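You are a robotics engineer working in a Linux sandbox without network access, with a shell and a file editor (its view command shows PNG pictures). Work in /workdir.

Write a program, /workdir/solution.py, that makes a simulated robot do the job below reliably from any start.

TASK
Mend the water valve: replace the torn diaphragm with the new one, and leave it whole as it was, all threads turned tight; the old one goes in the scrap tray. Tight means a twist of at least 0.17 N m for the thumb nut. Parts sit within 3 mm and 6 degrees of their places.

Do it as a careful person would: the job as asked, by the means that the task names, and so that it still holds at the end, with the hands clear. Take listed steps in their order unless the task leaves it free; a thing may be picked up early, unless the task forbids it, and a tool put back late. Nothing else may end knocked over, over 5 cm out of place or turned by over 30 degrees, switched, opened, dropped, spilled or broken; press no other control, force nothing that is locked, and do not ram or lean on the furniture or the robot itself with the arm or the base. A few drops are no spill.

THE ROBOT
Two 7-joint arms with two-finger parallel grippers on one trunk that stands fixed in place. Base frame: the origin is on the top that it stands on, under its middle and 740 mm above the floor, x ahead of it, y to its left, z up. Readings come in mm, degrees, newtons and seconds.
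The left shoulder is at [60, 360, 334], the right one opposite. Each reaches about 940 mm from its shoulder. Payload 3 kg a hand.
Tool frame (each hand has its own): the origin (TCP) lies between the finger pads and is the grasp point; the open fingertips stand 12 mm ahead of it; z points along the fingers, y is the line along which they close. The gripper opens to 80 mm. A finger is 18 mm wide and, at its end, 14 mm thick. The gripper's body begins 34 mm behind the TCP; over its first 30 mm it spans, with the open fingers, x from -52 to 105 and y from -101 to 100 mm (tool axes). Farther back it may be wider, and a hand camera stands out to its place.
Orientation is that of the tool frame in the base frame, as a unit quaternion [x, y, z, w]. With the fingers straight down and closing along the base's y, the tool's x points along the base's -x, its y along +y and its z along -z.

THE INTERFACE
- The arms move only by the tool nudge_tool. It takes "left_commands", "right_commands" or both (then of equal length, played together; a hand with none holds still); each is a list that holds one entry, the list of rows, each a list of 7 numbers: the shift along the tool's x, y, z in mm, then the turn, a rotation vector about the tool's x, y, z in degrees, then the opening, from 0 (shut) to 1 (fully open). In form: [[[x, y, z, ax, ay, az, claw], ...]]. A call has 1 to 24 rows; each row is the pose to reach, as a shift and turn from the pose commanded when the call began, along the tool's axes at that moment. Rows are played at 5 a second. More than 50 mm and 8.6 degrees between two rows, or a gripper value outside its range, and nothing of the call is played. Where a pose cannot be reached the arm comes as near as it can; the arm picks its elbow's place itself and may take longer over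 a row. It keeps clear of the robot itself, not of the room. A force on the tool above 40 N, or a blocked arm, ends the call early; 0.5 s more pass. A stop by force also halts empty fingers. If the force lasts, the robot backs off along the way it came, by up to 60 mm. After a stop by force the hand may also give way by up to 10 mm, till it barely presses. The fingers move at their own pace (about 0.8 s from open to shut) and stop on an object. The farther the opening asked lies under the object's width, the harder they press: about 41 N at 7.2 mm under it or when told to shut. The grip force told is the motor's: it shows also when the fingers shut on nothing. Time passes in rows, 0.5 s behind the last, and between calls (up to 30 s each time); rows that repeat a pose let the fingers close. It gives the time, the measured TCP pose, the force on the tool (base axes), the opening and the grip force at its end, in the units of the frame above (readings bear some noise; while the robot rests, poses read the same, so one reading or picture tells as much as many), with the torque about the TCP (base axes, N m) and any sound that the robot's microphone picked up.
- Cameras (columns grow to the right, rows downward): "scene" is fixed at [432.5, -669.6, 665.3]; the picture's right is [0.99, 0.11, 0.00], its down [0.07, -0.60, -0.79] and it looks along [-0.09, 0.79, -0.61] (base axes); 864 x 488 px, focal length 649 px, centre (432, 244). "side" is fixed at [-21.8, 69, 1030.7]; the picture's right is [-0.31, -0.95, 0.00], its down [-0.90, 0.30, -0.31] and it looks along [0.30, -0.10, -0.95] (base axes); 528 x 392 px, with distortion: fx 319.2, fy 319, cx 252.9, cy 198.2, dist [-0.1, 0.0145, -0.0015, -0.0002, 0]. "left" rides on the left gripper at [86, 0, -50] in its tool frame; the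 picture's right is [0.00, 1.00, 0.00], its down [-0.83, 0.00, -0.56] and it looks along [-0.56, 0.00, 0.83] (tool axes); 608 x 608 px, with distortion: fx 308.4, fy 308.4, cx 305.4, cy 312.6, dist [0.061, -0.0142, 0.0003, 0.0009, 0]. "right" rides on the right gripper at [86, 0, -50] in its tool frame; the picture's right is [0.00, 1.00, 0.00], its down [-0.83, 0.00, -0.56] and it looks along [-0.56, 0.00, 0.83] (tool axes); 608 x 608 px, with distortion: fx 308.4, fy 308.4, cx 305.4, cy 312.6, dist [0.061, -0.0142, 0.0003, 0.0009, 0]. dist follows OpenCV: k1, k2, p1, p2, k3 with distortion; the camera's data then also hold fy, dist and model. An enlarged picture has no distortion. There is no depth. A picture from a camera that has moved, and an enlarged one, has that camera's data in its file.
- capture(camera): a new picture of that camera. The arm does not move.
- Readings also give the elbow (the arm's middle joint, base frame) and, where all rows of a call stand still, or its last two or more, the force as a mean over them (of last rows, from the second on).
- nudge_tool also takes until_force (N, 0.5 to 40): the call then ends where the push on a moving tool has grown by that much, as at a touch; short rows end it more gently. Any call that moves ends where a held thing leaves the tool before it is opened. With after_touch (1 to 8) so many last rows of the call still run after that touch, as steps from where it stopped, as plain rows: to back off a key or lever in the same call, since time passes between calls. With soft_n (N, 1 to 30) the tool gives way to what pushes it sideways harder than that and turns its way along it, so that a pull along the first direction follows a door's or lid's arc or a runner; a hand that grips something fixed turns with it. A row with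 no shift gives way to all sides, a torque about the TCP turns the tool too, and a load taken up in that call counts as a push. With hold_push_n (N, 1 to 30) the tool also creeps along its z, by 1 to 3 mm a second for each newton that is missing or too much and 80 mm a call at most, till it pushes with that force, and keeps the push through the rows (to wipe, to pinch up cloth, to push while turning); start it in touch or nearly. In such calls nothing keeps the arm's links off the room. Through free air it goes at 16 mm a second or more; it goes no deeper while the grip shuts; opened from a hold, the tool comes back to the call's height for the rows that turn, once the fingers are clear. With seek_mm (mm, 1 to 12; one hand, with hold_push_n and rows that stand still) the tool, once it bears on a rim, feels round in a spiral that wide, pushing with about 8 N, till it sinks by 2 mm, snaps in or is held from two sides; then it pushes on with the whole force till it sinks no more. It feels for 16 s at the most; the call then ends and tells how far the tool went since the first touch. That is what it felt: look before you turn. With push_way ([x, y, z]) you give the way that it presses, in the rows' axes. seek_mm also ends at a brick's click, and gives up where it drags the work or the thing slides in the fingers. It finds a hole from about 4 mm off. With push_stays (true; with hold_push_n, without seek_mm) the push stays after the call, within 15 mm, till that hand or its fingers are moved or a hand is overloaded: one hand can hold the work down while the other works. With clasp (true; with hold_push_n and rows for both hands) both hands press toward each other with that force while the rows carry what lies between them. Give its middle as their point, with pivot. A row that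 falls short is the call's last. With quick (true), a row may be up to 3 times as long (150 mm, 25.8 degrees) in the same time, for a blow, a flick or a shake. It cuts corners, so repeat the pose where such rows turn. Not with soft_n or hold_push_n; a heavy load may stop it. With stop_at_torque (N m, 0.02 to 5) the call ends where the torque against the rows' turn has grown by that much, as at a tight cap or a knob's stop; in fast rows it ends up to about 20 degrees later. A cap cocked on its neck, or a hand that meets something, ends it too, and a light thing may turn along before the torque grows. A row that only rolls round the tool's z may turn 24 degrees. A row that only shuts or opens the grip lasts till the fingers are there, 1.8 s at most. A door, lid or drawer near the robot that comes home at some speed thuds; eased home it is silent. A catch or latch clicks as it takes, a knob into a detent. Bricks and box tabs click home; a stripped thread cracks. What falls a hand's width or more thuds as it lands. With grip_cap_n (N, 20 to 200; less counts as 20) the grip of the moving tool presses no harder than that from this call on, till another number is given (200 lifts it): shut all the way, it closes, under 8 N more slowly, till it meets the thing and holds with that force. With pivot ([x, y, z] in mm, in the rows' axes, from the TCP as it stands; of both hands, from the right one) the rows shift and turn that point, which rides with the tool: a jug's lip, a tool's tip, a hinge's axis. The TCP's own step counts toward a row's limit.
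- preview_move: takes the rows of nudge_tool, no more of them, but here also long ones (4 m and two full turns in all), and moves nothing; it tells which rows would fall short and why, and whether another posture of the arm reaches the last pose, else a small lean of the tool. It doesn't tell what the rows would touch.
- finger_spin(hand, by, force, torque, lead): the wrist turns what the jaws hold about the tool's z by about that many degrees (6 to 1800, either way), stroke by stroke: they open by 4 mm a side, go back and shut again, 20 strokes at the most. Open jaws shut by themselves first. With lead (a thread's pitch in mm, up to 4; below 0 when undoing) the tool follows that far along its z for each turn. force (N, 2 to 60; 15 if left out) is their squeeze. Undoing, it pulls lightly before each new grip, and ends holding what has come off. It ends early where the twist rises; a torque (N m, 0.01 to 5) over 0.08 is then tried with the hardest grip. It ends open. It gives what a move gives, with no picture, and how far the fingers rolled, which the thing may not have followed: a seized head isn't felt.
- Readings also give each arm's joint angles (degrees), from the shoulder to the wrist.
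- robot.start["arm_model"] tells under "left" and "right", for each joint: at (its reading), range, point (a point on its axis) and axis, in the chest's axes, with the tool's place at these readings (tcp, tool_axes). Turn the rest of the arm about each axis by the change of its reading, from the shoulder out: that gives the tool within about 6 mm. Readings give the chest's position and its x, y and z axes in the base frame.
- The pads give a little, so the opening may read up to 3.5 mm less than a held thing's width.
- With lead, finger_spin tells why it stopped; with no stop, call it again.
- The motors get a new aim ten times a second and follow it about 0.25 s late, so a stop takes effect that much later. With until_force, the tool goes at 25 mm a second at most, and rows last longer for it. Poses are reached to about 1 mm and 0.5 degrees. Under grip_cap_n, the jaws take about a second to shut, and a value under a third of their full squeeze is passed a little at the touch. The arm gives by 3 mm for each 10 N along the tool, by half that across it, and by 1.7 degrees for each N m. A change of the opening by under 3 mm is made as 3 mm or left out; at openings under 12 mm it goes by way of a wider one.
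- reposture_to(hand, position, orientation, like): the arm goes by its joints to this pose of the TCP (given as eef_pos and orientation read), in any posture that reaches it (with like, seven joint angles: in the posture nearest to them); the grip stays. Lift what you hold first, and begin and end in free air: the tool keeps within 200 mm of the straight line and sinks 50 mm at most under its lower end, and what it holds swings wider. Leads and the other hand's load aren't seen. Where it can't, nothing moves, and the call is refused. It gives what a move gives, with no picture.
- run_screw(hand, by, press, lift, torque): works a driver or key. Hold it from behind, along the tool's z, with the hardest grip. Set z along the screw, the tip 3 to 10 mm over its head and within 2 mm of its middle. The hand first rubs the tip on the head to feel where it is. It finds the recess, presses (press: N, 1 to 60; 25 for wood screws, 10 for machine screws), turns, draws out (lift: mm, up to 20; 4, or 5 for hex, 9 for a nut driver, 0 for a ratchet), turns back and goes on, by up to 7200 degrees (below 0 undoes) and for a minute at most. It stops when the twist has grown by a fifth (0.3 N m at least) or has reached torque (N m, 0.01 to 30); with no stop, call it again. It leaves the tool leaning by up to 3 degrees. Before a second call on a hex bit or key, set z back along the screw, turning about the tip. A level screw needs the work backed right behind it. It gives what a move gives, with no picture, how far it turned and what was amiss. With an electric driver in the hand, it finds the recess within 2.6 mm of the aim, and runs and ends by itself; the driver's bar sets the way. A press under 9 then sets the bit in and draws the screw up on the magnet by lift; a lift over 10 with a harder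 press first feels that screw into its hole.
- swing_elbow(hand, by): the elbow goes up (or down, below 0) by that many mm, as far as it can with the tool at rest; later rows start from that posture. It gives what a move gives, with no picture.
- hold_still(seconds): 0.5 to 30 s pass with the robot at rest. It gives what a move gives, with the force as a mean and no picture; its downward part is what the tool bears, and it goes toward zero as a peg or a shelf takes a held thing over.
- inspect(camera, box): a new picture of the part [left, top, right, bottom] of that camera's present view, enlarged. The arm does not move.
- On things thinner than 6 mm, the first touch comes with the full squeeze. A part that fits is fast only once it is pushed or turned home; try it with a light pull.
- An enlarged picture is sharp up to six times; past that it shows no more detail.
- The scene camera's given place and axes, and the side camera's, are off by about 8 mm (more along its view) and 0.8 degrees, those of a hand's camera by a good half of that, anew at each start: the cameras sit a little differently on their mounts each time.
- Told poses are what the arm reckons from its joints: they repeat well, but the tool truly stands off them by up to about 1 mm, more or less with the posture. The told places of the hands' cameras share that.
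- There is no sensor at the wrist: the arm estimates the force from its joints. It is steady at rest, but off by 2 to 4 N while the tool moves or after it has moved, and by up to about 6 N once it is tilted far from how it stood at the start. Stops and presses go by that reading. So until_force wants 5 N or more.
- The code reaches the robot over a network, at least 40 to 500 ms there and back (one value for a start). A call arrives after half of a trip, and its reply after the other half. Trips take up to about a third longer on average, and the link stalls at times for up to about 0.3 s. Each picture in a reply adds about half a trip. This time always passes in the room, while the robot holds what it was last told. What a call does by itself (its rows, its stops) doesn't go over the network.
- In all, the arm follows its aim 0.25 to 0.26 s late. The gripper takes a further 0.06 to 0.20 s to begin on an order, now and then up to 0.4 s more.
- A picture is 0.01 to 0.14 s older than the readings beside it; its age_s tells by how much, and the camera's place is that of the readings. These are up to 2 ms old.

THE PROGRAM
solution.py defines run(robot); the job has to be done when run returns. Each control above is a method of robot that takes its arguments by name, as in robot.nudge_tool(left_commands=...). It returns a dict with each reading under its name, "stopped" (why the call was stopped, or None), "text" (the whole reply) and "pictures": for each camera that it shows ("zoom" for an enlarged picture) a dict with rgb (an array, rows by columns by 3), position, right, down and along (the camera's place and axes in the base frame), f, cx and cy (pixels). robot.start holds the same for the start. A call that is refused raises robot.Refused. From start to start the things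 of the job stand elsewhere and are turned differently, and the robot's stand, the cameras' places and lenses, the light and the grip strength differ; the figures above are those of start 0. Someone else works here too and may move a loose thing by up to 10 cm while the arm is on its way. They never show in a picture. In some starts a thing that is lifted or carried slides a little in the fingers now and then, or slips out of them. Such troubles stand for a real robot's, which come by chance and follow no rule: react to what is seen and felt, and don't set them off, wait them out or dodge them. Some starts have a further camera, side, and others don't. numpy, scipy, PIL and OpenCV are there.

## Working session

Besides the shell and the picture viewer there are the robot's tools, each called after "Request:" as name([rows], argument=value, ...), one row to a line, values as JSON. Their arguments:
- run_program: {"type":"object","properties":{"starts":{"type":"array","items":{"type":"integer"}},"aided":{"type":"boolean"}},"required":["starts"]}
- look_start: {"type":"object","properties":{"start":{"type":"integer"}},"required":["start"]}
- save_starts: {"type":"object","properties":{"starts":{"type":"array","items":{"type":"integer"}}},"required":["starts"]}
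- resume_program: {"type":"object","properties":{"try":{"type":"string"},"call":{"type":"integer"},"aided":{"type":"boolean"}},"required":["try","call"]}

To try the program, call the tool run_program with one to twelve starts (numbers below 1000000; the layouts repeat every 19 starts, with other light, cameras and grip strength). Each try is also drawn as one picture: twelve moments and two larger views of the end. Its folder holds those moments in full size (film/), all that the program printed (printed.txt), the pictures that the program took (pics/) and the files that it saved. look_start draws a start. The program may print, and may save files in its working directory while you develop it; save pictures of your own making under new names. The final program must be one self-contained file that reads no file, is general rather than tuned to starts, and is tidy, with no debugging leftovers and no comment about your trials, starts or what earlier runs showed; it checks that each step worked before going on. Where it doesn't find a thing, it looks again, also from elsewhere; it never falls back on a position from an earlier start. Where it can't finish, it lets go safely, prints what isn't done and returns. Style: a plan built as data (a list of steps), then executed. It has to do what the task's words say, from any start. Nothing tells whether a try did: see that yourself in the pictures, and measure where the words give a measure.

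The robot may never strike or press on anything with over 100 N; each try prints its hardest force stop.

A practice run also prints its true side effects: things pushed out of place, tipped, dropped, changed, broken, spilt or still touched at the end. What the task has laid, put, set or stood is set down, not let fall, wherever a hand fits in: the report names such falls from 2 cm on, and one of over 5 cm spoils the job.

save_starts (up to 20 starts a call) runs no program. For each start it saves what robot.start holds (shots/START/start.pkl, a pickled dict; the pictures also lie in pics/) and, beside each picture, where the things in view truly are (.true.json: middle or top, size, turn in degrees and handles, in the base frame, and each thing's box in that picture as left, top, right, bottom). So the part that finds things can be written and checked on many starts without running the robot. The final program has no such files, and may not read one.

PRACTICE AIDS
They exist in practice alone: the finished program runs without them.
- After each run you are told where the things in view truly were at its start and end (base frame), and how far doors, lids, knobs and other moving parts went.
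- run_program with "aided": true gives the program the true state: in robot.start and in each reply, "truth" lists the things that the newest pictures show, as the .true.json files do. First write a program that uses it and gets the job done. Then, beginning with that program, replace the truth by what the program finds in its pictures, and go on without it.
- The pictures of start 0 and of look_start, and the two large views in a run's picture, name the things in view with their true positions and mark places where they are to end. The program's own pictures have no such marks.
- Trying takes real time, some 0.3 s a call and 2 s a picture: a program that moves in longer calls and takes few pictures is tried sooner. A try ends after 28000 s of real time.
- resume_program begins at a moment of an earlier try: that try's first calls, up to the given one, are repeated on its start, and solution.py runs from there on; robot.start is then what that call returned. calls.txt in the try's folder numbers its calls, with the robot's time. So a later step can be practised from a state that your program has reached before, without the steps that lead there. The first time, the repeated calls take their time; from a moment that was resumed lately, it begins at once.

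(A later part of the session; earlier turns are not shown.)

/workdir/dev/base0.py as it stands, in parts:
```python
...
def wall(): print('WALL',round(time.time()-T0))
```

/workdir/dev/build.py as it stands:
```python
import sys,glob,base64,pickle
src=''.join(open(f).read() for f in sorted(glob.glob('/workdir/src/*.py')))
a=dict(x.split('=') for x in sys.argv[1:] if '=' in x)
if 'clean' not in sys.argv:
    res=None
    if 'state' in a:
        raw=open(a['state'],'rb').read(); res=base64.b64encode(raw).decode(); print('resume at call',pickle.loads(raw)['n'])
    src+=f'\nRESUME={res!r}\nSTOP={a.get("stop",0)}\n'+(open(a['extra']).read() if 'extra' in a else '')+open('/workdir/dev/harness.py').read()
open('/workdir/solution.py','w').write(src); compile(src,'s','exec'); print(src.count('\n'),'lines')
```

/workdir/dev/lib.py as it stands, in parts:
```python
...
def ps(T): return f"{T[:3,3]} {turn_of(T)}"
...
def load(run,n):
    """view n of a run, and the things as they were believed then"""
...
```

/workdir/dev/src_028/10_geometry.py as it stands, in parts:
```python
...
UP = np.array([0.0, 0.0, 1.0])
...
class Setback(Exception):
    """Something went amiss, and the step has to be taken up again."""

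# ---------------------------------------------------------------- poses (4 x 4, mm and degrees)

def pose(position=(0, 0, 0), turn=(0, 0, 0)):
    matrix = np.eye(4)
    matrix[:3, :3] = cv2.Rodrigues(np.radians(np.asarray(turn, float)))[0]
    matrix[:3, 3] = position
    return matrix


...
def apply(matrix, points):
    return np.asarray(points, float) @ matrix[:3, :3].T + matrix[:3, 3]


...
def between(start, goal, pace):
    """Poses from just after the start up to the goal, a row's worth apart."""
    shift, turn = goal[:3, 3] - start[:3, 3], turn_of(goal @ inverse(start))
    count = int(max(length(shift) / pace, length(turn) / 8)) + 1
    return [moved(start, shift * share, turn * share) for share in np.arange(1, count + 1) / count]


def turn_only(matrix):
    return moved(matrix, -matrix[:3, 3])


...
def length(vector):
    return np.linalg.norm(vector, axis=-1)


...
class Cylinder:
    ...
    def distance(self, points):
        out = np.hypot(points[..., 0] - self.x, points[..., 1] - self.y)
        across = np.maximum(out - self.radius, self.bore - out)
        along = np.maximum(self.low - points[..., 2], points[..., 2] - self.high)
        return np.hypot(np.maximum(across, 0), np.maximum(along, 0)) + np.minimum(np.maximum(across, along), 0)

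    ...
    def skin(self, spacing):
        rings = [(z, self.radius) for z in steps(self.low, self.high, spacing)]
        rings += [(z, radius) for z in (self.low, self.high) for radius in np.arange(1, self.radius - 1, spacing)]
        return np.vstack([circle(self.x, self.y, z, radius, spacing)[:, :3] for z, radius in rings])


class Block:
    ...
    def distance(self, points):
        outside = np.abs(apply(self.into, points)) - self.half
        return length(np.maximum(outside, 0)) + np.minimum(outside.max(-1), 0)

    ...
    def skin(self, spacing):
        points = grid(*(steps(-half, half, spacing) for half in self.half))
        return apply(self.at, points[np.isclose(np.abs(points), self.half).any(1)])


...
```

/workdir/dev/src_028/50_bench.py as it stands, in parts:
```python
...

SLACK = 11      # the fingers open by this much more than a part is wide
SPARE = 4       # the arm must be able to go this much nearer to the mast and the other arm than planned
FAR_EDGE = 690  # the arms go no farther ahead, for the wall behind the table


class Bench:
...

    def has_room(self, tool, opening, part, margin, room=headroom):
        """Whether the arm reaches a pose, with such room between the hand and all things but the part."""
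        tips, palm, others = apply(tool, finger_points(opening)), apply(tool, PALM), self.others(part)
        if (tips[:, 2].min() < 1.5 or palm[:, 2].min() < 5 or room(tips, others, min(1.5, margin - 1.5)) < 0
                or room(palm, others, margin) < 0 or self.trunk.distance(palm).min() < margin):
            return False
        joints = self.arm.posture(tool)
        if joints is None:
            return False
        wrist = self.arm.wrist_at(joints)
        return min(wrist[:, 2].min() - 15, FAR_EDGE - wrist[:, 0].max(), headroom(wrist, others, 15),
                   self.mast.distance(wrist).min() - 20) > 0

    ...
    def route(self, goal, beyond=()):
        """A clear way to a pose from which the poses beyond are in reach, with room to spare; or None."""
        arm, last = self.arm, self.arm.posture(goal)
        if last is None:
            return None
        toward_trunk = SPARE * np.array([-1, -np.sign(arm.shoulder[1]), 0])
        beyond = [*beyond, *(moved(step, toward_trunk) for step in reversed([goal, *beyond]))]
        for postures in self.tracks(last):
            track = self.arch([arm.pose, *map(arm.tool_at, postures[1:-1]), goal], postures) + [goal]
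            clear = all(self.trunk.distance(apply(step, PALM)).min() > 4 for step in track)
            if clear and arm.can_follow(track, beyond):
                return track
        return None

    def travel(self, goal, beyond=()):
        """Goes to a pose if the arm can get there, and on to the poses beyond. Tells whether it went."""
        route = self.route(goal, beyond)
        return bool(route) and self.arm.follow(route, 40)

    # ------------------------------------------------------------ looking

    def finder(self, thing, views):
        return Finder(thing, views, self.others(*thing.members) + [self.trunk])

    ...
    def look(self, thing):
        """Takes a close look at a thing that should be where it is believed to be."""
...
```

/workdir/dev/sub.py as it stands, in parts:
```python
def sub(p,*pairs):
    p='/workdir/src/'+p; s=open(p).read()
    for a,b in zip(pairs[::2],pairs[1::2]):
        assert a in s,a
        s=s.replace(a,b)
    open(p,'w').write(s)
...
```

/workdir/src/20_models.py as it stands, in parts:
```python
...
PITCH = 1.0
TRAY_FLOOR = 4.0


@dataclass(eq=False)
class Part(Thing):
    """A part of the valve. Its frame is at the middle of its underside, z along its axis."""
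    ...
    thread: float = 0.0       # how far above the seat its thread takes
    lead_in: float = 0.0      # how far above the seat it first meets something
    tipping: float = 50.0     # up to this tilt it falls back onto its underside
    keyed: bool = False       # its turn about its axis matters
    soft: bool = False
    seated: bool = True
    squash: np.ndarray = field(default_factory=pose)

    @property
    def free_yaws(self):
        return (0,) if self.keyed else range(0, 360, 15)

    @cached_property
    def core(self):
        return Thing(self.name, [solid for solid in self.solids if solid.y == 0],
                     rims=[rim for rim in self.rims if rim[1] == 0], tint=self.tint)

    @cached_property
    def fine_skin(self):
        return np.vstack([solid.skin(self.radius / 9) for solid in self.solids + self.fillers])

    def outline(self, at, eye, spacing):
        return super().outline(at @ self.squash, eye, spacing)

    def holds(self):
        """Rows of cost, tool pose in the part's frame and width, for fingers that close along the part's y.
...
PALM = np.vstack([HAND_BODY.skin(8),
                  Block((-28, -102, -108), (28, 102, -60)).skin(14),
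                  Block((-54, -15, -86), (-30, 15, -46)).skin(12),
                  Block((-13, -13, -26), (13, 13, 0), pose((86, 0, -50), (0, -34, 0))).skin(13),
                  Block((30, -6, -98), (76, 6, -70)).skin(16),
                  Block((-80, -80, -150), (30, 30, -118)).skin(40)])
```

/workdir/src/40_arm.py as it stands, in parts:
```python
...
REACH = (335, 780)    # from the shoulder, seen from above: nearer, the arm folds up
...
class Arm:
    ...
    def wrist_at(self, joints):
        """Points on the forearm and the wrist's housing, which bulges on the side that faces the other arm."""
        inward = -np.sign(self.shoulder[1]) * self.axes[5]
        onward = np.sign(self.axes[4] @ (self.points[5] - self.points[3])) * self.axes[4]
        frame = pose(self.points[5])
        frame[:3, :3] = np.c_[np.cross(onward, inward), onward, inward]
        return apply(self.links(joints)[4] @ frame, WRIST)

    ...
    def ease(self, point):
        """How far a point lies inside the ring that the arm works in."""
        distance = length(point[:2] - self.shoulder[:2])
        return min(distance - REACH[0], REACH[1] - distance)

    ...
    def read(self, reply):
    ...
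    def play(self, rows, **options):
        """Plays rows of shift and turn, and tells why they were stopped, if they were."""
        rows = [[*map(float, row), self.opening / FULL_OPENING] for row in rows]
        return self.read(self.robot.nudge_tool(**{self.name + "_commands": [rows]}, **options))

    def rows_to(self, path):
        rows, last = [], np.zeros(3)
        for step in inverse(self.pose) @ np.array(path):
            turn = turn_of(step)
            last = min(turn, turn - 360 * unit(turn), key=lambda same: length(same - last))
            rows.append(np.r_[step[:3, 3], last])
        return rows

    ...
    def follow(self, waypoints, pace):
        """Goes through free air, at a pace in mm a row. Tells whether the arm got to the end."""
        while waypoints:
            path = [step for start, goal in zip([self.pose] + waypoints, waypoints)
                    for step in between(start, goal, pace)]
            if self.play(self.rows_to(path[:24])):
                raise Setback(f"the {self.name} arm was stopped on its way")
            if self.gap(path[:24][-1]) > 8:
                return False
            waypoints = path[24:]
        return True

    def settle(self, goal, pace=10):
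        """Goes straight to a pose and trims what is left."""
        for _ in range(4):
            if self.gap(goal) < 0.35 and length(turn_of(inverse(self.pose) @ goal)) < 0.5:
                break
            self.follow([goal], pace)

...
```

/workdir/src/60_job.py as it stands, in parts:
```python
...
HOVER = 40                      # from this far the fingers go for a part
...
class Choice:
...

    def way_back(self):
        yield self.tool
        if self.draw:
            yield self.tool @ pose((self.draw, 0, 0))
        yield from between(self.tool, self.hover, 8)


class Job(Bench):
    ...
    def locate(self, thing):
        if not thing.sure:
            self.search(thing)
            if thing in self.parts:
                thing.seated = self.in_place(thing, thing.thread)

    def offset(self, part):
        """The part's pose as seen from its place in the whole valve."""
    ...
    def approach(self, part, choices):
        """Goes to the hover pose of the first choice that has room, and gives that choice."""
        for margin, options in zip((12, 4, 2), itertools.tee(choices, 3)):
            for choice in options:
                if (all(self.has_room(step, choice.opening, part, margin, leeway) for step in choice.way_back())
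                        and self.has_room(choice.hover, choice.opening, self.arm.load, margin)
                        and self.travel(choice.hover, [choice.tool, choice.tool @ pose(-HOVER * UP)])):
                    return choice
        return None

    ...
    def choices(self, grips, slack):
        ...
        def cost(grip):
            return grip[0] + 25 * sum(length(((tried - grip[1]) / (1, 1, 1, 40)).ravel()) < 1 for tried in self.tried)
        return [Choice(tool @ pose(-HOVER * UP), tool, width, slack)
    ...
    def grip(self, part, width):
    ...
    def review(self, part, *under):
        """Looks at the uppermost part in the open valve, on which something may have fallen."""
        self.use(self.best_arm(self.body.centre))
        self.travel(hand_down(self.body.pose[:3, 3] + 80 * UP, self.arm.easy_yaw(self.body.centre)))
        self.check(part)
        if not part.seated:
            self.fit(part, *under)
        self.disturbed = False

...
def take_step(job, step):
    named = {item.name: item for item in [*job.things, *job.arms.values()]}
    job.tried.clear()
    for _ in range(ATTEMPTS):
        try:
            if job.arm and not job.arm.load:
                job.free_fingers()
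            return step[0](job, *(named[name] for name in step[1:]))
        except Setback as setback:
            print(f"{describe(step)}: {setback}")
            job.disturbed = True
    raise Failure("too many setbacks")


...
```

View /workdir/dev/a.png

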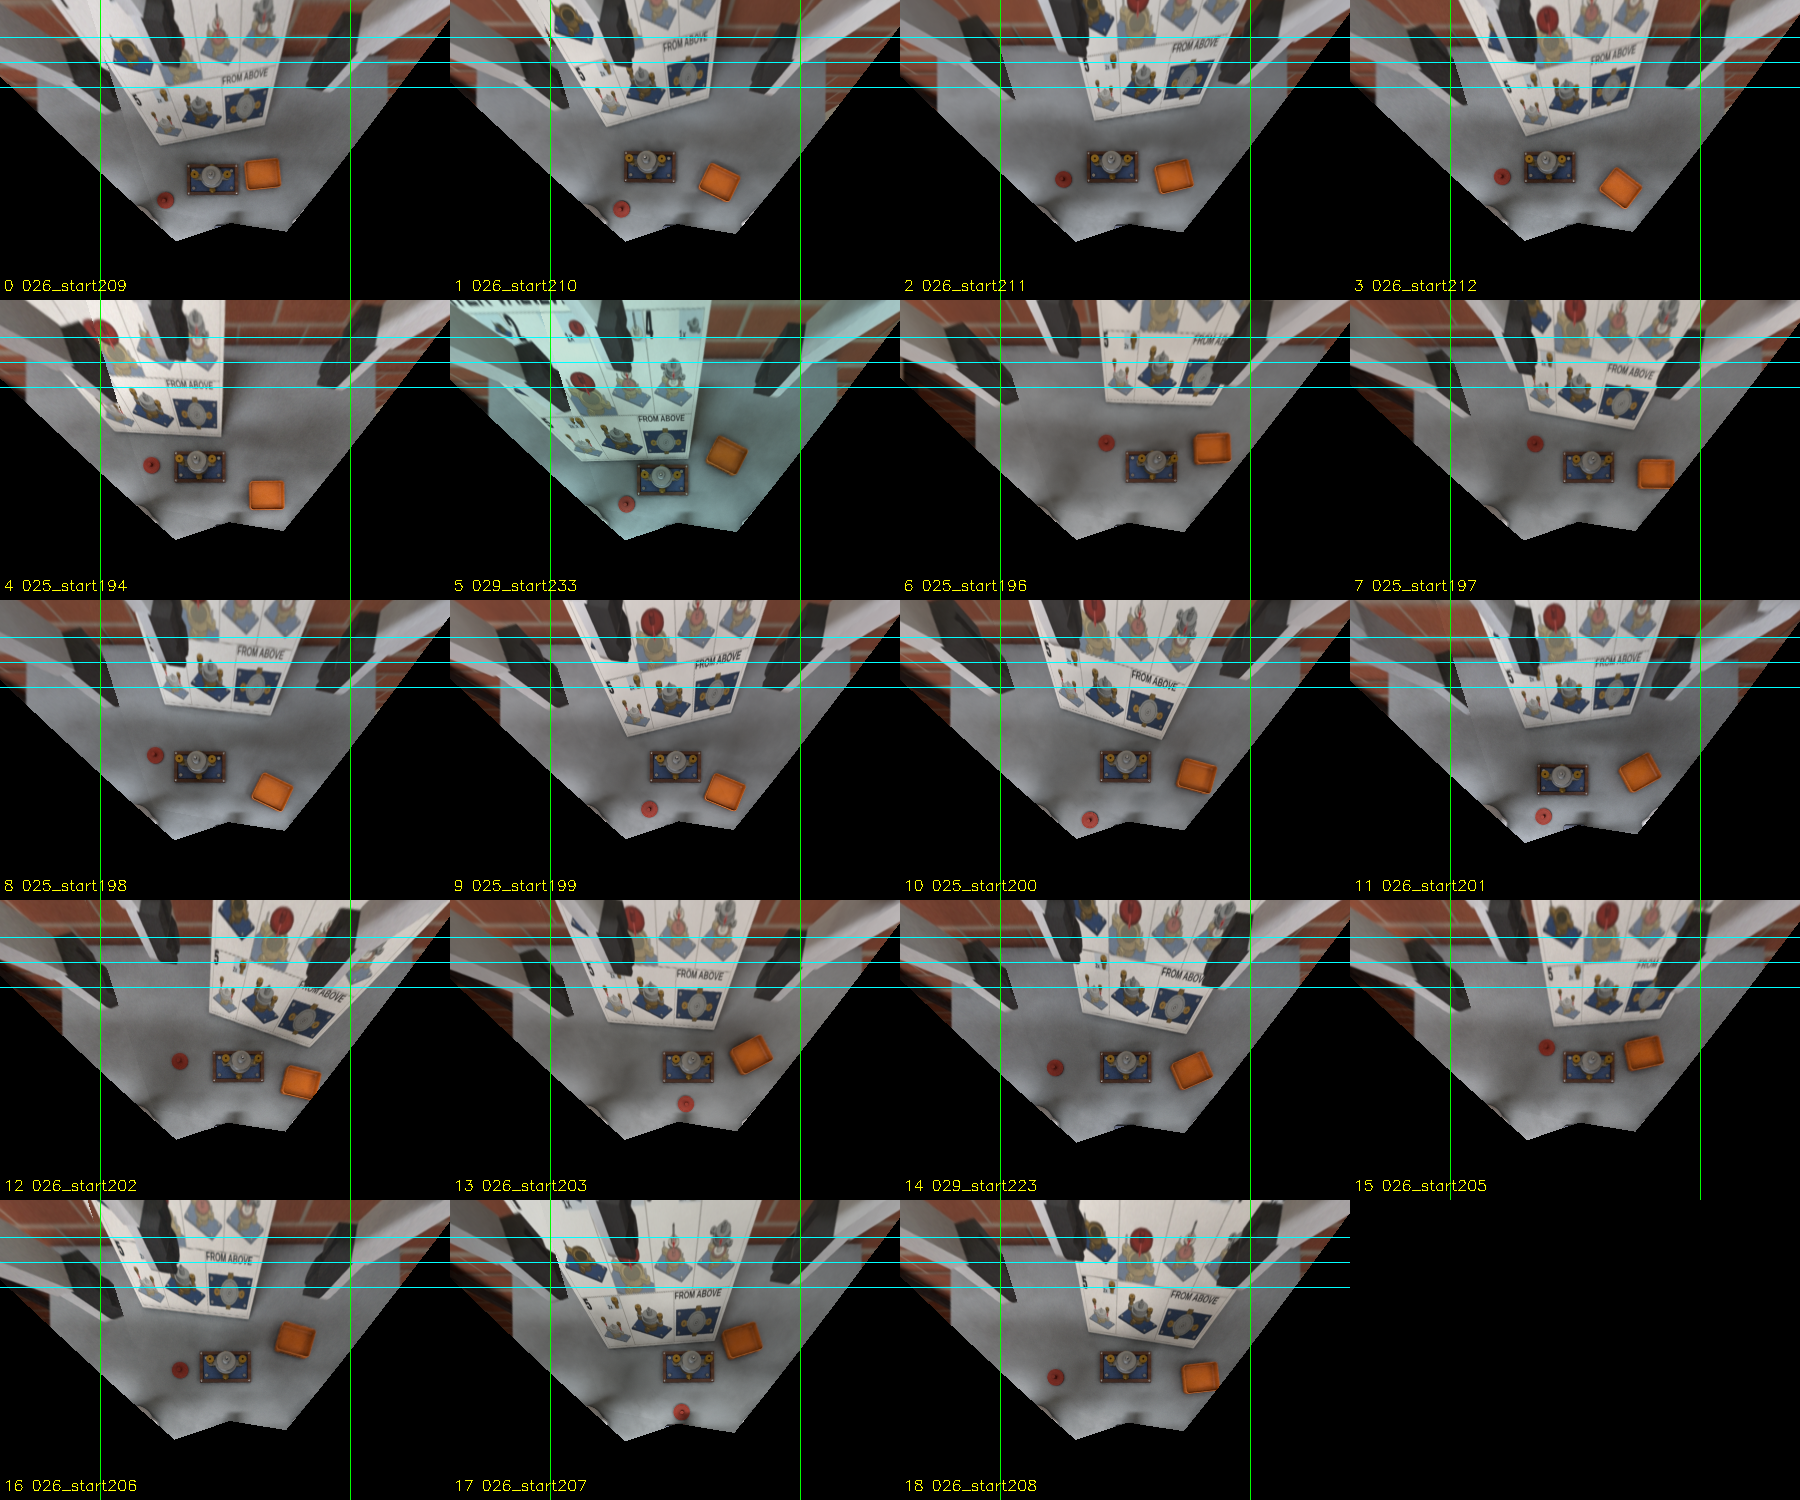

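```bash
cd /workdir && (OMP_NUM_THREADS=1 timeout 280 python dev/mock.py 0 1 2 3 4 5 6 7 8 9 > /tmp/m1a 2>&1 &  OMP_NUM_THREADS=1 timeout 280 python dev/mock.py 10 11 12 13 14 15 16 17 18 > /tmp/m2a 2>&1; wait); cat > dev/e.py <<'E'
from sub import *
sub('10_geometry.py','''

# ---------------------------------------------------------------- poses''','''

class Blocked(Setback):
    """An arm met something where the way should have been free."""


# ---------------------------------------------------------------- poses''',
'''def turn_only(matrix):''','''def unlikeness(first, second):
    """About one for poses that are 40 mm or 40 degrees apart."""
    return length(((first - second) / (1, 1, 1, 40)).ravel())


def turn_only(matrix):''')
sub('20_models.py','''                  Block((-80, -80, -150), (30, 30, -118)).skin(40)])''','''                  Block((-80, -80, -150), (30, 30, -118)).skin(40),
                  Cylinder(46, -290, -150).skin(25)])''',
'''TRAY_FLOOR = 4.0
''','''TRAY_FLOOR = 4.0
WALL = 490.0         # from the valve, whose frame is screwed to the table, to the wall behind the table
''')
sub('40_arm.py','''            path = [step for start, goal in zip([self.pose] + waypoints, waypoints)
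                    for step in between(start, goal, pace)]
            if self.play(self.rows_to(path[:24])):
                raise Setback(f"the {self.name} arm was stopped on its way")
''','''            starts = [self.pose] + waypoints
            path = [step for start, goal in zip(starts, waypoints) for step in between(start, goal, pace)]
            if self.play(self.rows_to(path[:24])):
                self.retrace(starts[:1] + path[:24])
                raise Blocked(f"the {self.name} arm was stopped on its way")
''','''    def settle(self, goal, pace=10):''','''    def retrace(self, path):
        """Goes a few rows back along a path on which the arm was stopped."""
        reached = np.argmin([unlikeness(step, self.pose) for step in path])
        way_back = between(self.pose, path[reached], 20) + path[:reached][::-1]
        self.play(self.rows_to(way_back[:6]))

    def settle(self, goal, pace=10):''',
'''        """How far a point lies inside the ring that the arm works in."""''','''        """How far a point lies inside the ring that the arm works in; room toward its outer rim counts for less."""''',
'''REACH[1] - distance)''','''0.45 * (REACH[1] - distance))''')
sub('50_bench.py','''SLACK = 11      # the fingers open by this much more than a part is wide
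SPARE = 4       # the arm must be able to go this much nearer to the mast and the other arm than planned
FAR_EDGE = 690  # the arms go no farther ahead, for the wall behind the table
''','''SLACK = 11  # the fingers open by this much more than a part is wide
SPARE = 4   # the arm must be able to go this much nearer to the mast and the other arm than planned
''','''        self.disturbed = False ''','''        self.barred = []        # tool poses on the way to which an arm was stopped in this step
        self.disturbed = False ''',
'''    def has_room(self, tool''','''    def off_wall(self, tool, joints):
        """How far the hand and the wrist are from the wall."""
        return self.body.pose[0, 3] + WALL - np.vstack([apply(tool, PALM), self.arm.wrist_at(joints)])[:, 0].max()

    def has_room(self, tool''',
'FAR_EDGE - wrist[:, 0].max()','self.off_wall(tool, joints) - 30',
'''        if last is None:
            return None
''','''        if last is None or any(unlikeness(goal, barred) < 1 for barred in self.barred):
            return None
''','''            clear = all(self.trunk.distance(apply(step, PALM)).min() > 4 for step in track)
''','''            clear = all(self.trunk.distance(apply(step, PALM)).min() > 4 and self.off_wall(step, joints) > 15
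                        for step, joints in zip(track, [*postures, last]))
''')
sub('60_job.py','''    def way_back(self):
        yield self.tool
        if self.draw:
            yield self.tool @ pose((self.draw, 0, 0))
''','''    @property
    def backed_off(self):
        return self.tool @ pose(-HOVER * UP)

    def stations(self):
        """The poses that the tool passes through from the hover pose on."""
        yield from (self.tool, self.backed_off)
        if self.draw:
            yield self.tool @ pose((self.draw, 0, 0))
''','choice.way_back()','choice.stations()','[choice.tool, choice.tool @ pose(-HOVER * UP)]','[choice.tool, choice.backed_off]',
'length(((tried - grip[1]) / (1, 1, 1, 40)).ravel()) < 1','unlikeness(tried, grip[1]) < 1',
'''    job.tried.clear()
''','''    job.tried, job.barred = [], []
''')
E
cd dev && python e.py && sed -i 's/way_back/stations/' wedge.py && cd .. && (OMP_NUM_THREADS=1 timeout 280 python dev/mock.py 0 1 2 3 4 5 6 7 8 9 > /tmp/m1b 2>&1 &  OMP_NUM_THREADS=1 timeout 280 python dev/mock.py 10 11 12 13 14 15 16 17 18 > /tmp/m2b 2>&1; wait); cat /tmp/m1b /tmp/m2b | grep -c mended; diff <(cat /tmp/m1a /tmp/m2a | sed 's/cpu [0-9]*//') <(cat /tmp/m1b /tmp/m2b| sed 's/cpu [0-9]*//')
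```

```text
19
35d34
<    !! unreachable left [260.48 -39.73  96.88] [ 39.51 147.45  -9.85]
37c36
< 17 rows 2727 calls 305  gap 48 first:l(280,-103)y180 first:l(280,-192)y-146 secon:l(280,1)y180 secon:l(280,84)y-35 cover:l(280,-51)y180 cover:l(160,-144)y180 push :l(280,-51)y180 push :l(232,-228)y180 torn :l(280,-51)y180 torn :l(376,-255)y-179 new d:l(107,-22)y-165 LEAN28 new d:l(277,-49)y-30 LEAN28 push :l(232,-228)y180 push :l(280,-51)y180 cover:l(160,-144)y180 cover:l(280,-51)y180 first:l(280,-192)y-150 first:l(280,-103)y180 first:l(280,-103)y180 secon:r(280,84)y135 secon:r(280,1)y-180 secon:r(280,1)y180 first:l(280,-103)y180
---
> 17 rows 2668 calls 302  gap 48 first:l(280,-103)y180 first:l(280,-192)y-146 secon:l(280,1)y180 secon:l(280,84)y-35 cover:l(280,-51)y180 cover:l(160,-144)y180 push :l(280,-51)y180 push :l(232,-228)y180 torn :l(280,-51)y180 torn :l(376,-255)y-179 new d:l(107,-22)y-165 LEAN28 SLOW2 new d:l(283,-53)y150 LEAN28 push :l(232,-228)y180 push :l(280,-51)y180 cover:l(160,-144)y180 cover:l(280,-51)y180 first:l(280,-192)y-150 first:l(280,-103)y180 first:l(280,-103)y180 secon:r(280,84)y135 secon:r(280,1)y-180 secon:r(280,1)y180 first:l(280,-103)y180
```

```bash
cd /workdir && cat > dev/e.py <<'E'
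from sub import *
sub('50_bench.py','''        return bool(route) and self.arm.follow(route, 40)
''','''        try:
            return bool(route) and self.arm.follow(route, 40)
        except Blocked:
            self.barred.append(goal)
            raise
''')
E
cd dev && python e.py && cd .. && cat > dev/mkstate.py <<'E'
exec(open('/workdir/dev/lib.py').read())
def mk(run,k,n):
    st=pickle.load(open(f'/workdir/runs/{run}/state{k}.pkl','rb')); e=[e for e in pickle.load(open(f'/workdir/runs/{run}/views.pkl','rb')) if e['n']<=n][-1]
    st['n']=n; st['things']=dict(e['things']); st['arm']=e['arm']
    for a in st['arms'].values(): a['load']=None; a['opening']=35
    return st
if __name__=='__main__':
    st=mk('029_start233',6,256); p,_,_=st['things']['first nut']; st['things']['first nut']=(p,False,False); pickle.dump(st,open('/workdir/dev/s233a.pkl','wb'))
    st=mk('029_start233',6,92); st['n']=139; st['step']=8
    st['things']['first nut']=(pose((219,180,0)),True,False); p,_,_=st['things']['second nut']; st['things']['second nut']=(p,False,False)
    print(st['arm'],[ps(v[0]) for k,v in st['things'].items() if k=='valve body']); pickle.dump(st,open('/workdir/dev/s233b.pkl','wb'))
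E
python dev/mkstate.py; grep -n reposture runs/028_start233/calls.txt | tr '\n' ';'; python dev/build.py state=dev/s233a.pkl stop=7
```

```text
right ['[229.6   49.39  46.43] [ 0.49  0.09 -0.25]']
2:2 3.5 s reposture_to;3:3 6.7 s reposture_to;5:5 10.5 s reposture_to;6:6 13.7 s reposture_to;7:7 16.8 s reposture_to;8:8 19.7 s reposture_to;28:28 64.3 s reposture_to;29:29 67.5 s reposture_to;30:30 70.7 s reposture_to;31:31 73.6 s reposture_to;163:163 427.0 s reposture_to;164:164 430.1 s reposture_to;165:165 433.3 s reposture_to;166:166 436.1 s reposture_to;169:169 470.9 s reposture_to;170:170 474.1 s reposture_to;resume at call 256
1887 lines
```

Request:
resume_program(try="029_start233", call=256)

```text
start 233: the program ran to its end; ended at 696 s after 32 calls; force stops 0; side effects: none; picture: runs/030_start233/film.png
truly, at the start (base frame, mm): new diaphragm middle [135.0, 194.0, 8.0], turned -103.0 degrees; push plate middle [230.0, 49.0, 70.0], turned -90.0 degrees; valve cover middle [230.0, 49.0, 65.0], turned -90.0 degrees; thumb nut middle [230.0, 101.0, 67.0], turned -90.0 degrees; thumb nut middle [230.0, -3.0, 66.0], turned -90.0 degrees; cal scrap top [321.0, -196.0, 4.0], turned -117.0 degrees; leaflet middle [406.0, 162.0, 133.0], turned -89.0 degrees; scrap tray middle [321.0, -196.0, 11.0], turned -117.0 degrees
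truly, at the end (base frame, mm): new diaphragm middle [135.0, 194.0, 8.0], turned -103.0 degrees; push plate middle [230.0, 51.0, 70.0], turned -90.0 degrees; valve cover middle [230.0, 51.0, 65.0], turned -90.0 degrees; thumb nut middle [230.0, 103.0, 66.0], turned -90.0 degrees; thumb nut middle [495.0, -240.0, 14.0], turned -105.0 degrees; cal scrap top [321.0, -196.0, 4.0], turned -117.0 degrees; scrap tray middle [321.0, -196.0, 11.0], turned -117.0 degrees; water valve body middle [230.0, 50.0, 35.0], turned -90.0 degrees; leaflet middle [406.0, 162.0, 133.0], turned -89.0 degrees
```

```bash
cd /workdir && grep -v "^$" runs/030_start233/printed.txt | sed -E 's/(left|right) joints allow.*\]//; s/ n[0-9]+ \[[^]]*\]//' | cut -c1-230; python dev/build.py state=dev/s233b.pkl stop=9
```

```text
solution.py:519: RuntimeWarning: divide by zero encountered in scalar divide
  self.image = cv2.GaussianBlur((image * (115 / image.mean())).astype(np.float32), (0, 0), 0.8)
solution.py:519: RuntimeWarning: invalid value encountered in multiply
  self.image = cv2.GaussianBlur((image * (115 / image.mean())).astype(np.float32), (0, 0), 0.8)
== STEP 6 set aside first nut call 256 t 0 wall 0
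   #259 t624.5 nudge r  -> [481.8, -243.3, 105.5] yaw 43.2 lean 30.3 w 33.4 g 0.0 F [-0.8, 0.4, 0.6] Tz -0.17 q [42, 12, -19, 143, -44, 39, 14]  
   #260 t629.4 nudge r  -> [503.7, -248.6, 200.5] yaw -40.5 lean 0.3 w 33.4 g 0.1 F [-1.2, -0.3, -0.7] Tz 0.0 q [36, -4, -22, 144, -2, 39, 56]  
   #263 t635.1 nudge r  -> [505.3, -249.0, 200.1] yaw 59.1 lean 0.1 w 33.4 g 0.1 F [-0.1, 0.9, 0.2] Tz -0.04 q [37, -3, -23, 144, -2, 39, -44]  
   #266 t640.9 nudge r  -> [504.1, -248.9, 199.6] yaw 158.9 lean 0.0 w 33.4 g 0.0 F [-1.6, 0.0, -2.1] Tz -0.06 q [38, -4, -25, 144, -2, 39, -143]  
  see#267 first nut: [ 384.5  -171.77   -0.  ] [0. 0. 0.] moved [-119.86   77.21   -0.  ] sup 0.24 view 0.53 merit 0.24 (0.5s)
  see#267 first nut: [229.39  -2.71  58.29] [ 0.49  0.09 -0.25] moved [-0.  0.  0.] sup 0.00 view 0.00 merit 0.00 (0.0s)
SCAN first nut|[261, 264, 267]|[504.0, -249.0, 20.0]|130| -> [ 500. -243.   11.] tilt 90 merit 0.72 truth None (27s)
   #270 t655.6 nudge r  -> [519.9, -265.1, 51.5] yaw 132.4 lean 27.3 w 33.4 g 0.0 F [0.0, 0.7, -1.2] Tz 0.1 q [25, 27, -18, 128, 41, 51, -158]  
  see#271 first nut: [ 490.59 -233.07   12.37] [ -40.53  103.36 -101.46] moved [ 0.11 -0.23  1.09] sup 0.72 view 1.00 merit 0.72 (0.2s)
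   #272 t657.6 nudge r {'grip_cap_n': 200} -> [519.9, -265.1, 51.7] yaw 132.5 lean 27.3 w 33.4 g 0.1 F [0.0, 0.7, -1.2] Tz 0.09 q [25, 27, -18, 128, 41, 51, -158]  
   #273 t658.7 nudge r  -> [517.7, -263.1, 43.8] yaw 132.0 lean 27.5 w 33.4 g 0.1 F [-1.2, 1.2, -1.7] Tz 0.06 q [25, 28, -18, 128, 41, 51, -158]  
   #274 t663.8 nudge r {'until_force': 10} -> [507.9, -251.6, 17.3] yaw 132.4 lean 27.3 w 33.4 g 0.0 F [0.7, -0.6, -0.8] Tz 0.07 q [24, 31, -15, 129, 44, 47, -161]  
   #275 t664.9 nudge r  -> [507.9, -251.7, 17.4] yaw 132.4 lean 27.3 w 33.4 g 0.1 F [0.7, -0.6, -0.8] Tz 0.09 q [24, 31, -15, 129, 44, 47, -161]  
   #276 t666.0 nudge r  -> [509.1, -252.0, 17.6] yaw 132.0 lean 27.6 w 33.4 g 0.0 F [0.8, -0.6, -1.1] Tz 0.03 q [24, 31, -16, 128, 44, 48, -160]  
   #277 t667.0 nudge r  -> [507.8, -252.3, 17.3] yaw 132.5 lean 27.3 w 33.4 g 0.1 F [0.7, -0.3, -1.0] Tz 0.02 q [24, 31, -15, 129, 44, 47, -161]  
   #278 t668.1 nudge r  -> [507.8, -252.3, 17.3] yaw 132.4 lean 27.3 w 33.4 g 0.0 F [0.8, -0.3, -0.9] Tz 0.01 q [24, 31, -15, 129, 44, 47, -161]  
   #279 t669.4 nudge r {'grip_cap_n': 200} -> [507.7, -252.4, 17.1] yaw 131.8 lean 27.3 w 22.3 g 44.2 F [0.4, -0.3, -1.3] Tz -0.01 q [24, 31, -15, 129, 45, 46, -160]  
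   #280 t675.7 nudge r {'until_force': 15} -> [507.8, -251.7, 57.1] yaw 131.8 lean 27.3 w 22.3 g 43.9 F [-0.3, 0.0, -1.4] Tz 0.09 q [25, 25, -17, 131, 41, 49, -157]  
  see#281 first nut: [ 490.14 -232.58   52.47] [ -40.43  104.65 -101.15] moved [-0.54 -0.21  0.1 ] sup 0.61 view 0.90 merit 0.61 (0.2s)
  see#281 first nut: [ 490.38 -232.52   52.67] [ -40.27  105.32 -101.1 ] moved [-0.31 -0.15  0.3 ] sup 0.59 view 0.90 merit 0.59 (0.2s)
   #283 t683.8 nudge r  -> [494.9, -244.3, 63.9] yaw 1.1 lean 49.0 w 22.3 g 43.9 F [-0.6, 2.0, -1.8] Tz 0.1 q [31, 33, -30, 124, 57, 76, -29]  
   #284 t686.5 nudge r  -> [496.5, -241.8, 77.5] yaw -59.9 lean 57.0 w 22.3 g 43.8 F [-2.2, 2.2, -3.3] Tz 0.14 q [31, 36, -33, 122, 62, 86, 15]  
   #285 t692.2 nudge r {'until_force': 6} -> [496.9, -242.3, 27.1] yaw -60.1 lean 57.4 w 22.3 g 43.6 F [-1.0, 2.3, -3.3] Tz 0.23 q [28, 43, -30, 119, 65, 84, 12] stopped in row 24 (right hand): the force on the tool change 
   #286 t693.5 nudge r {'grip_cap_n': 200} -> [496.9, -242.2, 27.1] yaw -61.0 lean 57.1 w 33.4 g 0.1 F [-1.1, 2.9, -3.8] Tz 0.24 q [28, 43, -30, 119, 65, 84, 13]  
   #287 t695.0 nudge r  -> [513.6, -271.0, 48.6] yaw -60.8 lean 57.1 w 33.4 g 0.0 F [-1.9, 2.0, -2.2] Tz 0.04 q [26, 42, -32, 117, 61, 87, 14]  
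  see#288 first nut: [ 495.03 -239.77   -0.08] [ 0.    0.01 29.71] moved [-1.05  0.64 -0.08] sup 0.60 view 1.00 merit 0.60 (0.4s)
The valve is mended.
END call 288 t 695.0 wall 83
resume at call 139
1887 lines
```

Request:
resume_program(try="028_start233", call=139)

```text
start 233: the program ran to its end; ended at 547 s after 73 calls; force stops 0; side effects: none; picture: runs/031_start233/film.png
truly, at the start (base frame, mm): new diaphragm middle [135.0, 194.0, 8.0], turned -103.0 degrees; push plate middle [230.0, 49.0, 70.0], turned -90.0 degrees; valve cover middle [230.0, 49.0, 65.0], turned -90.0 degrees; thumb nut middle [230.0, 101.0, 67.0], turned -90.0 degrees; thumb nut middle [230.0, -3.0, 66.0], turned -90.0 degrees; cal scrap top [321.0, -196.0, 4.0], turned -117.0 degrees; leaflet middle [406.0, 162.0, 133.0], turned -89.0 degrees; scrap tray middle [321.0, -196.0, 11.0], turned -117.0 degrees
truly, at the end (base frame, mm): new diaphragm middle [135.0, 194.0, 8.0], turned -103.0 degrees; push plate middle [230.0, 51.0, 70.0], turned -90.0 degrees; valve cover middle [230.0, 51.0, 65.0], turned -90.0 degrees; thumb nut middle [509.0, -204.0, 14.0], turned -46.0 degrees; thumb nut middle [219.0, 180.0, 14.0], turned -143.0 degrees; cal scrap top [321.0, -196.0, 4.0], turned -117.0 degrees; scrap tray middle [321.0, -196.0, 11.0], turned -117.0 degrees; water valve body middle [230.0, 50.0, 35.0], turned -90.0 degrees; leaflet middle [406.0, 162.0, 133.0], turned -89.0 degrees
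```

```bash
cd /workdir && grep -v "^$" runs/031_start233/printed.txt | sed -E 's/(left|right) joints allow.*\]//; s/ n[0-9]+ \[[^]]*\]//; s/ Tz [-0-9.]*//' | tail -n +5 | cut -c1-200
```

```text
== STEP 8 set aside second nut call 139 t 0 wall 0
   #142 t342.5 nudge r  -> [229.6, 100.9, 200.2] yaw -145.1 lean 0.1 w 34.9 g 0.1 F [0.3, 0.3, -0.8] q [65, 2, 5, 138, 0, 40, -145]  
   #145 t348.3 nudge r  -> [229.9, 101.3, 200.0] yaw 114.7 lean 0.0 w 34.9 g 0.1 F [-1.1, 1.5, -1.0] q [65, 2, 5, 138, 0, 40, -45]  
   #148 t354.1 nudge r  -> [230.0, 100.5, 199.8] yaw 14.6 lean 0.3 w 34.9 g 0.0 F [1.2, 1.1, -1.0] q [64, 2, 6, 138, -1, 40, 56]  
  see#149 second nut: [211.63  92.46  -0.01] [ 0.  0. -0.] moved [-18.23  -8.76  -0.01] sup 0.23 view 0.41 merit 0.23 (0.6s)
  see#149 second nut: [236.68 105.77  65.02] [-1.   -0.97 -0.25] moved [6.84 4.49 5.84] sup 0.06 view 1.00 merit 0.06 (0.2s)
SCAN second nut|[143, 146, 149]|[230.0, 101.0, 20.0]|130| -> [205.  86.  18.] tilt 76 merit 0.60 truth None (23s)
   #152 t367.8 nudge r  -> [205.1, 86.4, 140.1] yaw 16.9 lean 0.2 w 34.9 g 0.1 F [-0.6, 0.5, -1.4] q [65, 7, 7, 144, -1, 30, 56]  
   #155 t373.5 nudge r  -> [206.0, 86.2, 140.2] yaw 116.9 lean 0.3 w 34.9 g 0.1 F [-0.7, 1.6, -2.2] q [55, 7, 17, 143, -4, 30, -43]  
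   #158 t379.5 nudge r  -> [205.1, 85.7, 139.9] yaw -143.1 lean 0.4 w 34.9 g 0.0 F [0.2, 3.3, -1.9] q [44, 7, 27, 144, -7, 30, -140]  
  see#159 second nut: [211.03  71.57   0.02] [-0.01 -0.    0.  ] moved [  5.56 -14.31   0.02] sup 0.33 view 0.18 merit 0.22 (0.6s)
  see#159 second nut: [237.65 108.17  62.52] [ 5.12  0.4  -0.25] moved [7.81 6.88 3.34] sup 0.09 view 0.42 merit 0.09 (0.3s)
SCAN second nut|[153, 156, 159]|[205.0, 86.0, 18.0]|25| -> [206.  86.  18.] tilt 74 merit 0.50 truth None (28s)
   #162 t425.7 nudge r  -> [186.3, 114.0, 65.2] yaw 135.2 lean 19.9 w 34.9 g 0.0 F [-1.1, -0.8, -0.5] q [73, 24, 5, 129, -28, 42, -33]  
  see#163 second nut: [196.9   75.77  14.56] [-71.8   26.24 -34.11] moved [-0.05  0.16  0.09] sup 0.59 view 0.51 merit 0.59 (0.2s)
   #164 t427.9 nudge r {'grip_cap_n': 200} -> [186.3, 114.1, 65.2] yaw 135.2 lean 20.5 w 19.1 g 0.1 F [-1.5, -1.2, -0.7] q [74, 24, 5, 129, -29, 42, -33]  
   #165 t429.1 nudge r  -> [188.7, 112.9, 54.6] yaw 135.1 lean 19.9 w 19.1 g 0.1 F [0.3, -1.2, -0.9] q [75, 25, 3, 129, -28, 40, -33]  
   #166 t434.0 nudge r {'until_force': 10} -> [196.3, 105.6, 27.4] yaw 134.8 lean 19.9 w 19.1 g 0.0 F [-0.9, 0.6, -1.6] q [75, 29, 2, 129, -30, 37, -32]  
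   #167 t435.1 nudge r  -> [196.2, 105.5, 26.7] yaw 135.1 lean 19.7 w 19.1 g 0.1 F [-0.4, 1.3, -1.5] q [75, 29, 2, 129, -31, 36, -32]  
   #168 t436.2 nudge r  -> [196.8, 105.2, 27.2] yaw 135.2 lean 20.4 w 19.1 g 0.2 F [-0.4, 1.3, -1.4] q [75, 29, 2, 129, -31, 38, -32]  
   #169 t437.2 nudge r  -> [196.2, 105.7, 27.4] yaw 134.5 lean 19.8 w 19.1 g 0.1 F [-0.7, 1.2, -1.5] q [75, 29, 2, 129, -30, 37, -31]  
   #170 t438.3 nudge r  -> [196.2, 105.7, 27.3] yaw 135.1 lean 19.8 w 19.1 g 0.1 F [-0.7, 1.4, -1.7] q [75, 29, 2, 129, -31, 37, -32]  
   #171 t439.6 nudge r {'grip_cap_n': 200} -> [196.3, 105.2, 27.0] yaw 135.0 lean 19.8 w 11.2 g 44.0 F [-2.3, 2.5, -0.1] q [75, 29, 2, 129, -31, 37, -32]  
   #172 t446.1 nudge r {'until_force': 15} -> [183.6, 127.1, 57.1] yaw 135.0 lean 19.8 w 11.2 g 43.9 F [-1.2, 0.8, -2.0] q [75, 26, 4, 127, -28, 42, -33]  
  see#173 second nut: [178.51 100.5   41.09] [-71.66  26.67 -34.45] moved [-5.69  2.83 -3.58] sup 0.27 view 0.89 merit 0.27 (0.2s)
  see#173 second nut: [182.88  97.62  49.38] [-80.98  34.12 -35.81] moved [-1.32 -0.05  4.72] sup 0.65 view 0.97 merit 0.65 (0.3s)
   #175 t456.6 nudge r  -> [515.1, -182.9, 151.3] yaw 56.0 lean 30.5 w 11.2 g 44.1 F [-1.6, 0.5, -1.9] q [49, 7, -25, 144, -60, 27, 22]  
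   #176 t457.9 nudge r  -> [515.0, -184.5, 78.7] yaw 55.8 lean 29.9 w 11.2 g 43.7 F [-0.8, 0.3, 0.4] q [48, 20, -26, 140, -70, 18, 35]  
   #177 t463.4 nudge r {'until_force': 6} -> [516.0, -183.7, 29.2] yaw 55.8 lean 29.9 w 11.2 g 43.6 F [-2.7, 0.0, 0.7] q [51, 30, -29, 136, -76, 13, 45] stopped in row 23 (right hand): the force on th
   #178 t464.7 nudge r {'grip_cap_n': 200} -> [515.0, -183.8, 29.3] yaw 55.8 lean 29.9 w 22.2 g 0.1 F [-3.3, -0.2, -0.2] q [51, 30, -29, 136, -76, 13, 45]  
   #179 t466.1 nudge r  -> [498.6, -172.9, 64.7] yaw 55.8 lean 29.9 w 22.2 g 0.0 F [-1.3, 0.3, -1.6] q [52, 22, -27, 140, -71, 17, 40]  
  see#180 second nut: [ 494.58 -190.55    6.15] [-19.31  64.71 -94.69] moved [-2.47  0.55 -0.35] sup 0.21 view 1.00 merit 0.21 (0.3s)
   #183 t473.0 nudge r  -> [506.5, -196.8, 199.4] yaw -35.1 lean 0.1 w 22.2 g 0.1 F [-0.7, 0.0, -2.6] q [42, -1, -22, 141, -1, 39, 56]  
   #186 t478.6 nudge r  -> [507.6, -198.2, 200.2] yaw 65.0 lean 0.3 w 22.2 g 0.1 F [-0.9, 0.4, -0.8] q [40, 0, -20, 141, -1, 40, -45]  
   #189 t484.3 nudge r  -> [506.4, -198.4, 199.7] yaw 164.9 lean 0.3 w 22.2 g 0.0 F [-0.6, 2.1, -0.2] q [38, -1, -18, 141, 0, 40, -145]  
  see#190 second nut: [ 384.89 -170.68    0.03] [ 0. -0. -0.] moved [-121.66   27.22    0.03] sup 0.28 view 0.74 merit 0.28 (0.5s)
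  see#190 second nut: [229.84 101.29  59.17] [ 0.49  0.09 -0.25] moved [-0.  0.  0.] sup 0.00 view 0.00 merit 0.00 (0.0s)
SCAN second nut|[184, 187, 190]|[507.0, -198.0, 20.0]|130| -> [ 509. -205.   11.] tilt 91 merit 0.74 truth None (24s)
set aside second nut: the second nut does not stand upright yet
   #193 t499.6 nudge r  -> [534.1, -223.6, 54.6] yaw 145.0 lean 27.3 w 22.2 g 0.0 F [-0.1, 1.0, -2.2] q [23, 29, -12, 122, 33, 53, -159]  
  see#194 second nut: [ 498.28 -196.82   11.95] [-48.48  95.23 -93.25] moved [ 0.28 -0.06  0.36] sup 0.73 view 1.00 merit 0.73 (0.3s)
   #195 t501.8 nudge r {'grip_cap_n': 200} -> [534.0, -223.0, 53.6] yaw 144.9 lean 27.5 w 35.2 g 0.0 F [-0.9, 0.5, -1.8] q [24, 30, -13, 122, 34, 54, -160]  
   #196 t502.9 nudge r  -> [530.8, -221.1, 46.0] yaw 145.1 lean 27.7 w 35.2 g 0.1 F [-0.7, 1.5, -1.3] q [24, 30, -13, 122, 34, 53, -160]  
   #197 t508.0 nudge r {'until_force': 10} -> [520.4, -212.7, 18.0] yaw 145.2 lean 27.8 w 35.2 g 0.0 F [-0.7, 1.5, -1.3] q [23, 33, -11, 123, 37, 49, -162]  
   #198 t509.1 nudge r  -> [520.1, -212.1, 19.3] yaw 145.4 lean 27.1 w 35.2 g 0.1 F [-1.3, 1.0, -0.4] q [24, 33, -11, 123, 36, 49, -161]  
   #199 t510.1 nudge r  -> [520.3, -212.0, 18.4] yaw 145.1 lean 27.8 w 35.2 g 0.0 F [-1.3, 1.1, -0.8] q [23, 33, -10, 123, 36, 49, -162]  
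   #200 t511.2 nudge r  -> [519.9, -212.0, 18.4] yaw 144.9 lean 27.6 w 35.2 g 0.1 F [-2.3, 2.0, -0.2] q [24, 33, -11, 123, 36, 50, -161]  
   #201 t512.3 nudge r  -> [519.8, -212.8, 19.3] yaw 145.1 lean 27.7 w 35.2 g 0.0 F [-1.2, 1.5, -0.6] q [23, 33, -10, 123, 36, 49, -162]  
   #202 t513.7 nudge r {'grip_cap_n': 200} -> [519.8, -212.7, 19.3] yaw 145.1 lean 27.7 w 22.3 g 43.5 F [-1.3, 1.5, -0.6] q [23, 33, -10, 123, 36, 49, -162]  
   #203 t520.0 nudge r {'until_force': 15} -> [519.5, -212.5, 59.1] yaw 145.1 lean 27.7 w 22.3 g 43.8 F [-1.6, 1.4, -3.1] q [24, 27, -11, 125, 34, 52, -159]  
  see#204 second nut: [ 498.05 -197.05   51.71] [-48.64  95.6  -93.01] moved [ 0.07 -0.43 -0.05] sup 0.64 view 0.92 merit 0.64 (0.2s)
  see#204 second nut: [ 497.66 -196.83   51.7 ] [-48.78  95.52 -92.87] moved [-0.32 -0.21 -0.05] sup 0.64 view 0.91 merit 0.64 (0.2s)
   #206 t528.0 nudge r  -> [505.8, -186.4, 66.9] yaw 39.9 lean 42.5 w 22.3 g 44.3 F [-0.5, 0.3, -3.3] q [25, 24, -14, 132, 68, 54, -93]  
   #207 t533.8 nudge r  -> [506.7, -190.9, 76.4] yaw -46.4 lean 53.8 w 22.3 g 43.8 F [-1.0, 2.4, -1.8] q [21, 21, -11, 141, 101, 52, -20]  
   #208 t537.5 nudge r  -> [505.8, -207.9, 78.4] yaw -119.9 lean 56.6 w 22.3 g 43.5 F [-2.5, 1.3, -0.8] q [19, 18, -10, 146, 118, 50, 19]  
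   #209 t543.2 nudge r {'until_force': 6} -> [505.8, -208.0, 27.9] yaw -121.2 lean 57.1 w 22.3 g 43.9 F [-1.6, 1.2, -0.7] q [18, 28, -9, 142, 122, 55, 14] stopped in row 24 (right hand): the force on 
   #210 t544.5 nudge r {'grip_cap_n': 200} -> [505.7, -208.0, 27.9] yaw -121.2 lean 57.1 w 33.4 g 0.1 F [-1.8, 1.4, -1.0] q [18, 28, -9, 142, 122, 55, 14]  
   #211 t546.1 nudge r  -> [488.7, -237.0, 49.9] yaw -121.2 lean 57.1 w 33.4 g 0.0 F [-1.1, 0.8, -2.6] q [16, 22, -11, 147, 118, 55, 14]  
  see#212 second nut: [ 508.13 -203.46   -0.16] [ -0.01   0.01 -30.51] moved [ 0.1   0.15 -0.16] sup 0.60 view 1.00 merit 0.60 (0.2s)
The valve is mended.
END call 212 t 546.1 wall 249
```

```bash
cd /workdir && cat > dev/e.py <<'E'
from sub import *
sub('60_job.py','''            if thing in self.parts:
                thing.seated''','''            if thing in self.parts:
                if self.body.distance(thing.centre) < 20:
                    self.look(self.valve)
                thing.seated''')
E
cd dev && python e.py && cd .. && cat > dev/x3.py <<'E'
Part.pinches=lambda self: iter(())
E
python dev/build.py state=dev/s233b.pkl stop=9 extra=dev/x3.py
```

```text
resume at call 139
1890 lines
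```

Request:
resume_program(try="028_start233", call=139)

```text
start 233: the program ran to its end; ended at 505 s after 44 calls; force stops 0; side effects: none; picture: runs/032_start233/film.png
truly, at the start (base frame, mm): new diaphragm middle [135.0, 194.0, 8.0], turned -103.0 degrees; push plate middle [230.0, 49.0, 70.0], turned -90.0 degrees; valve cover middle [230.0, 49.0, 65.0], turned -90.0 degrees; thumb nut middle [230.0, 101.0, 67.0], turned -90.0 degrees; thumb nut middle [230.0, -3.0, 66.0], turned -90.0 degrees; cal scrap top [321.0, -196.0, 4.0], turned -117.0 degrees; leaflet middle [406.0, 162.0, 133.0], turned -89.0 degrees; scrap tray middle [321.0, -196.0, 11.0], turned -117.0 degrees
truly, at the end (base frame, mm): new diaphragm middle [135.0, 194.0, 8.0], turned -103.0 degrees; push plate middle [230.0, 51.0, 70.0], turned -90.0 degrees; valve cover middle [230.0, 51.0, 65.0], turned -90.0 degrees; thumb nut middle [206.0, 86.0, 18.0], turned -60.0 degrees; thumb nut middle [219.0, 180.0, 14.0], turned -143.0 degrees; cal scrap top [321.0, -196.0, 4.0], turned -117.0 degrees
```

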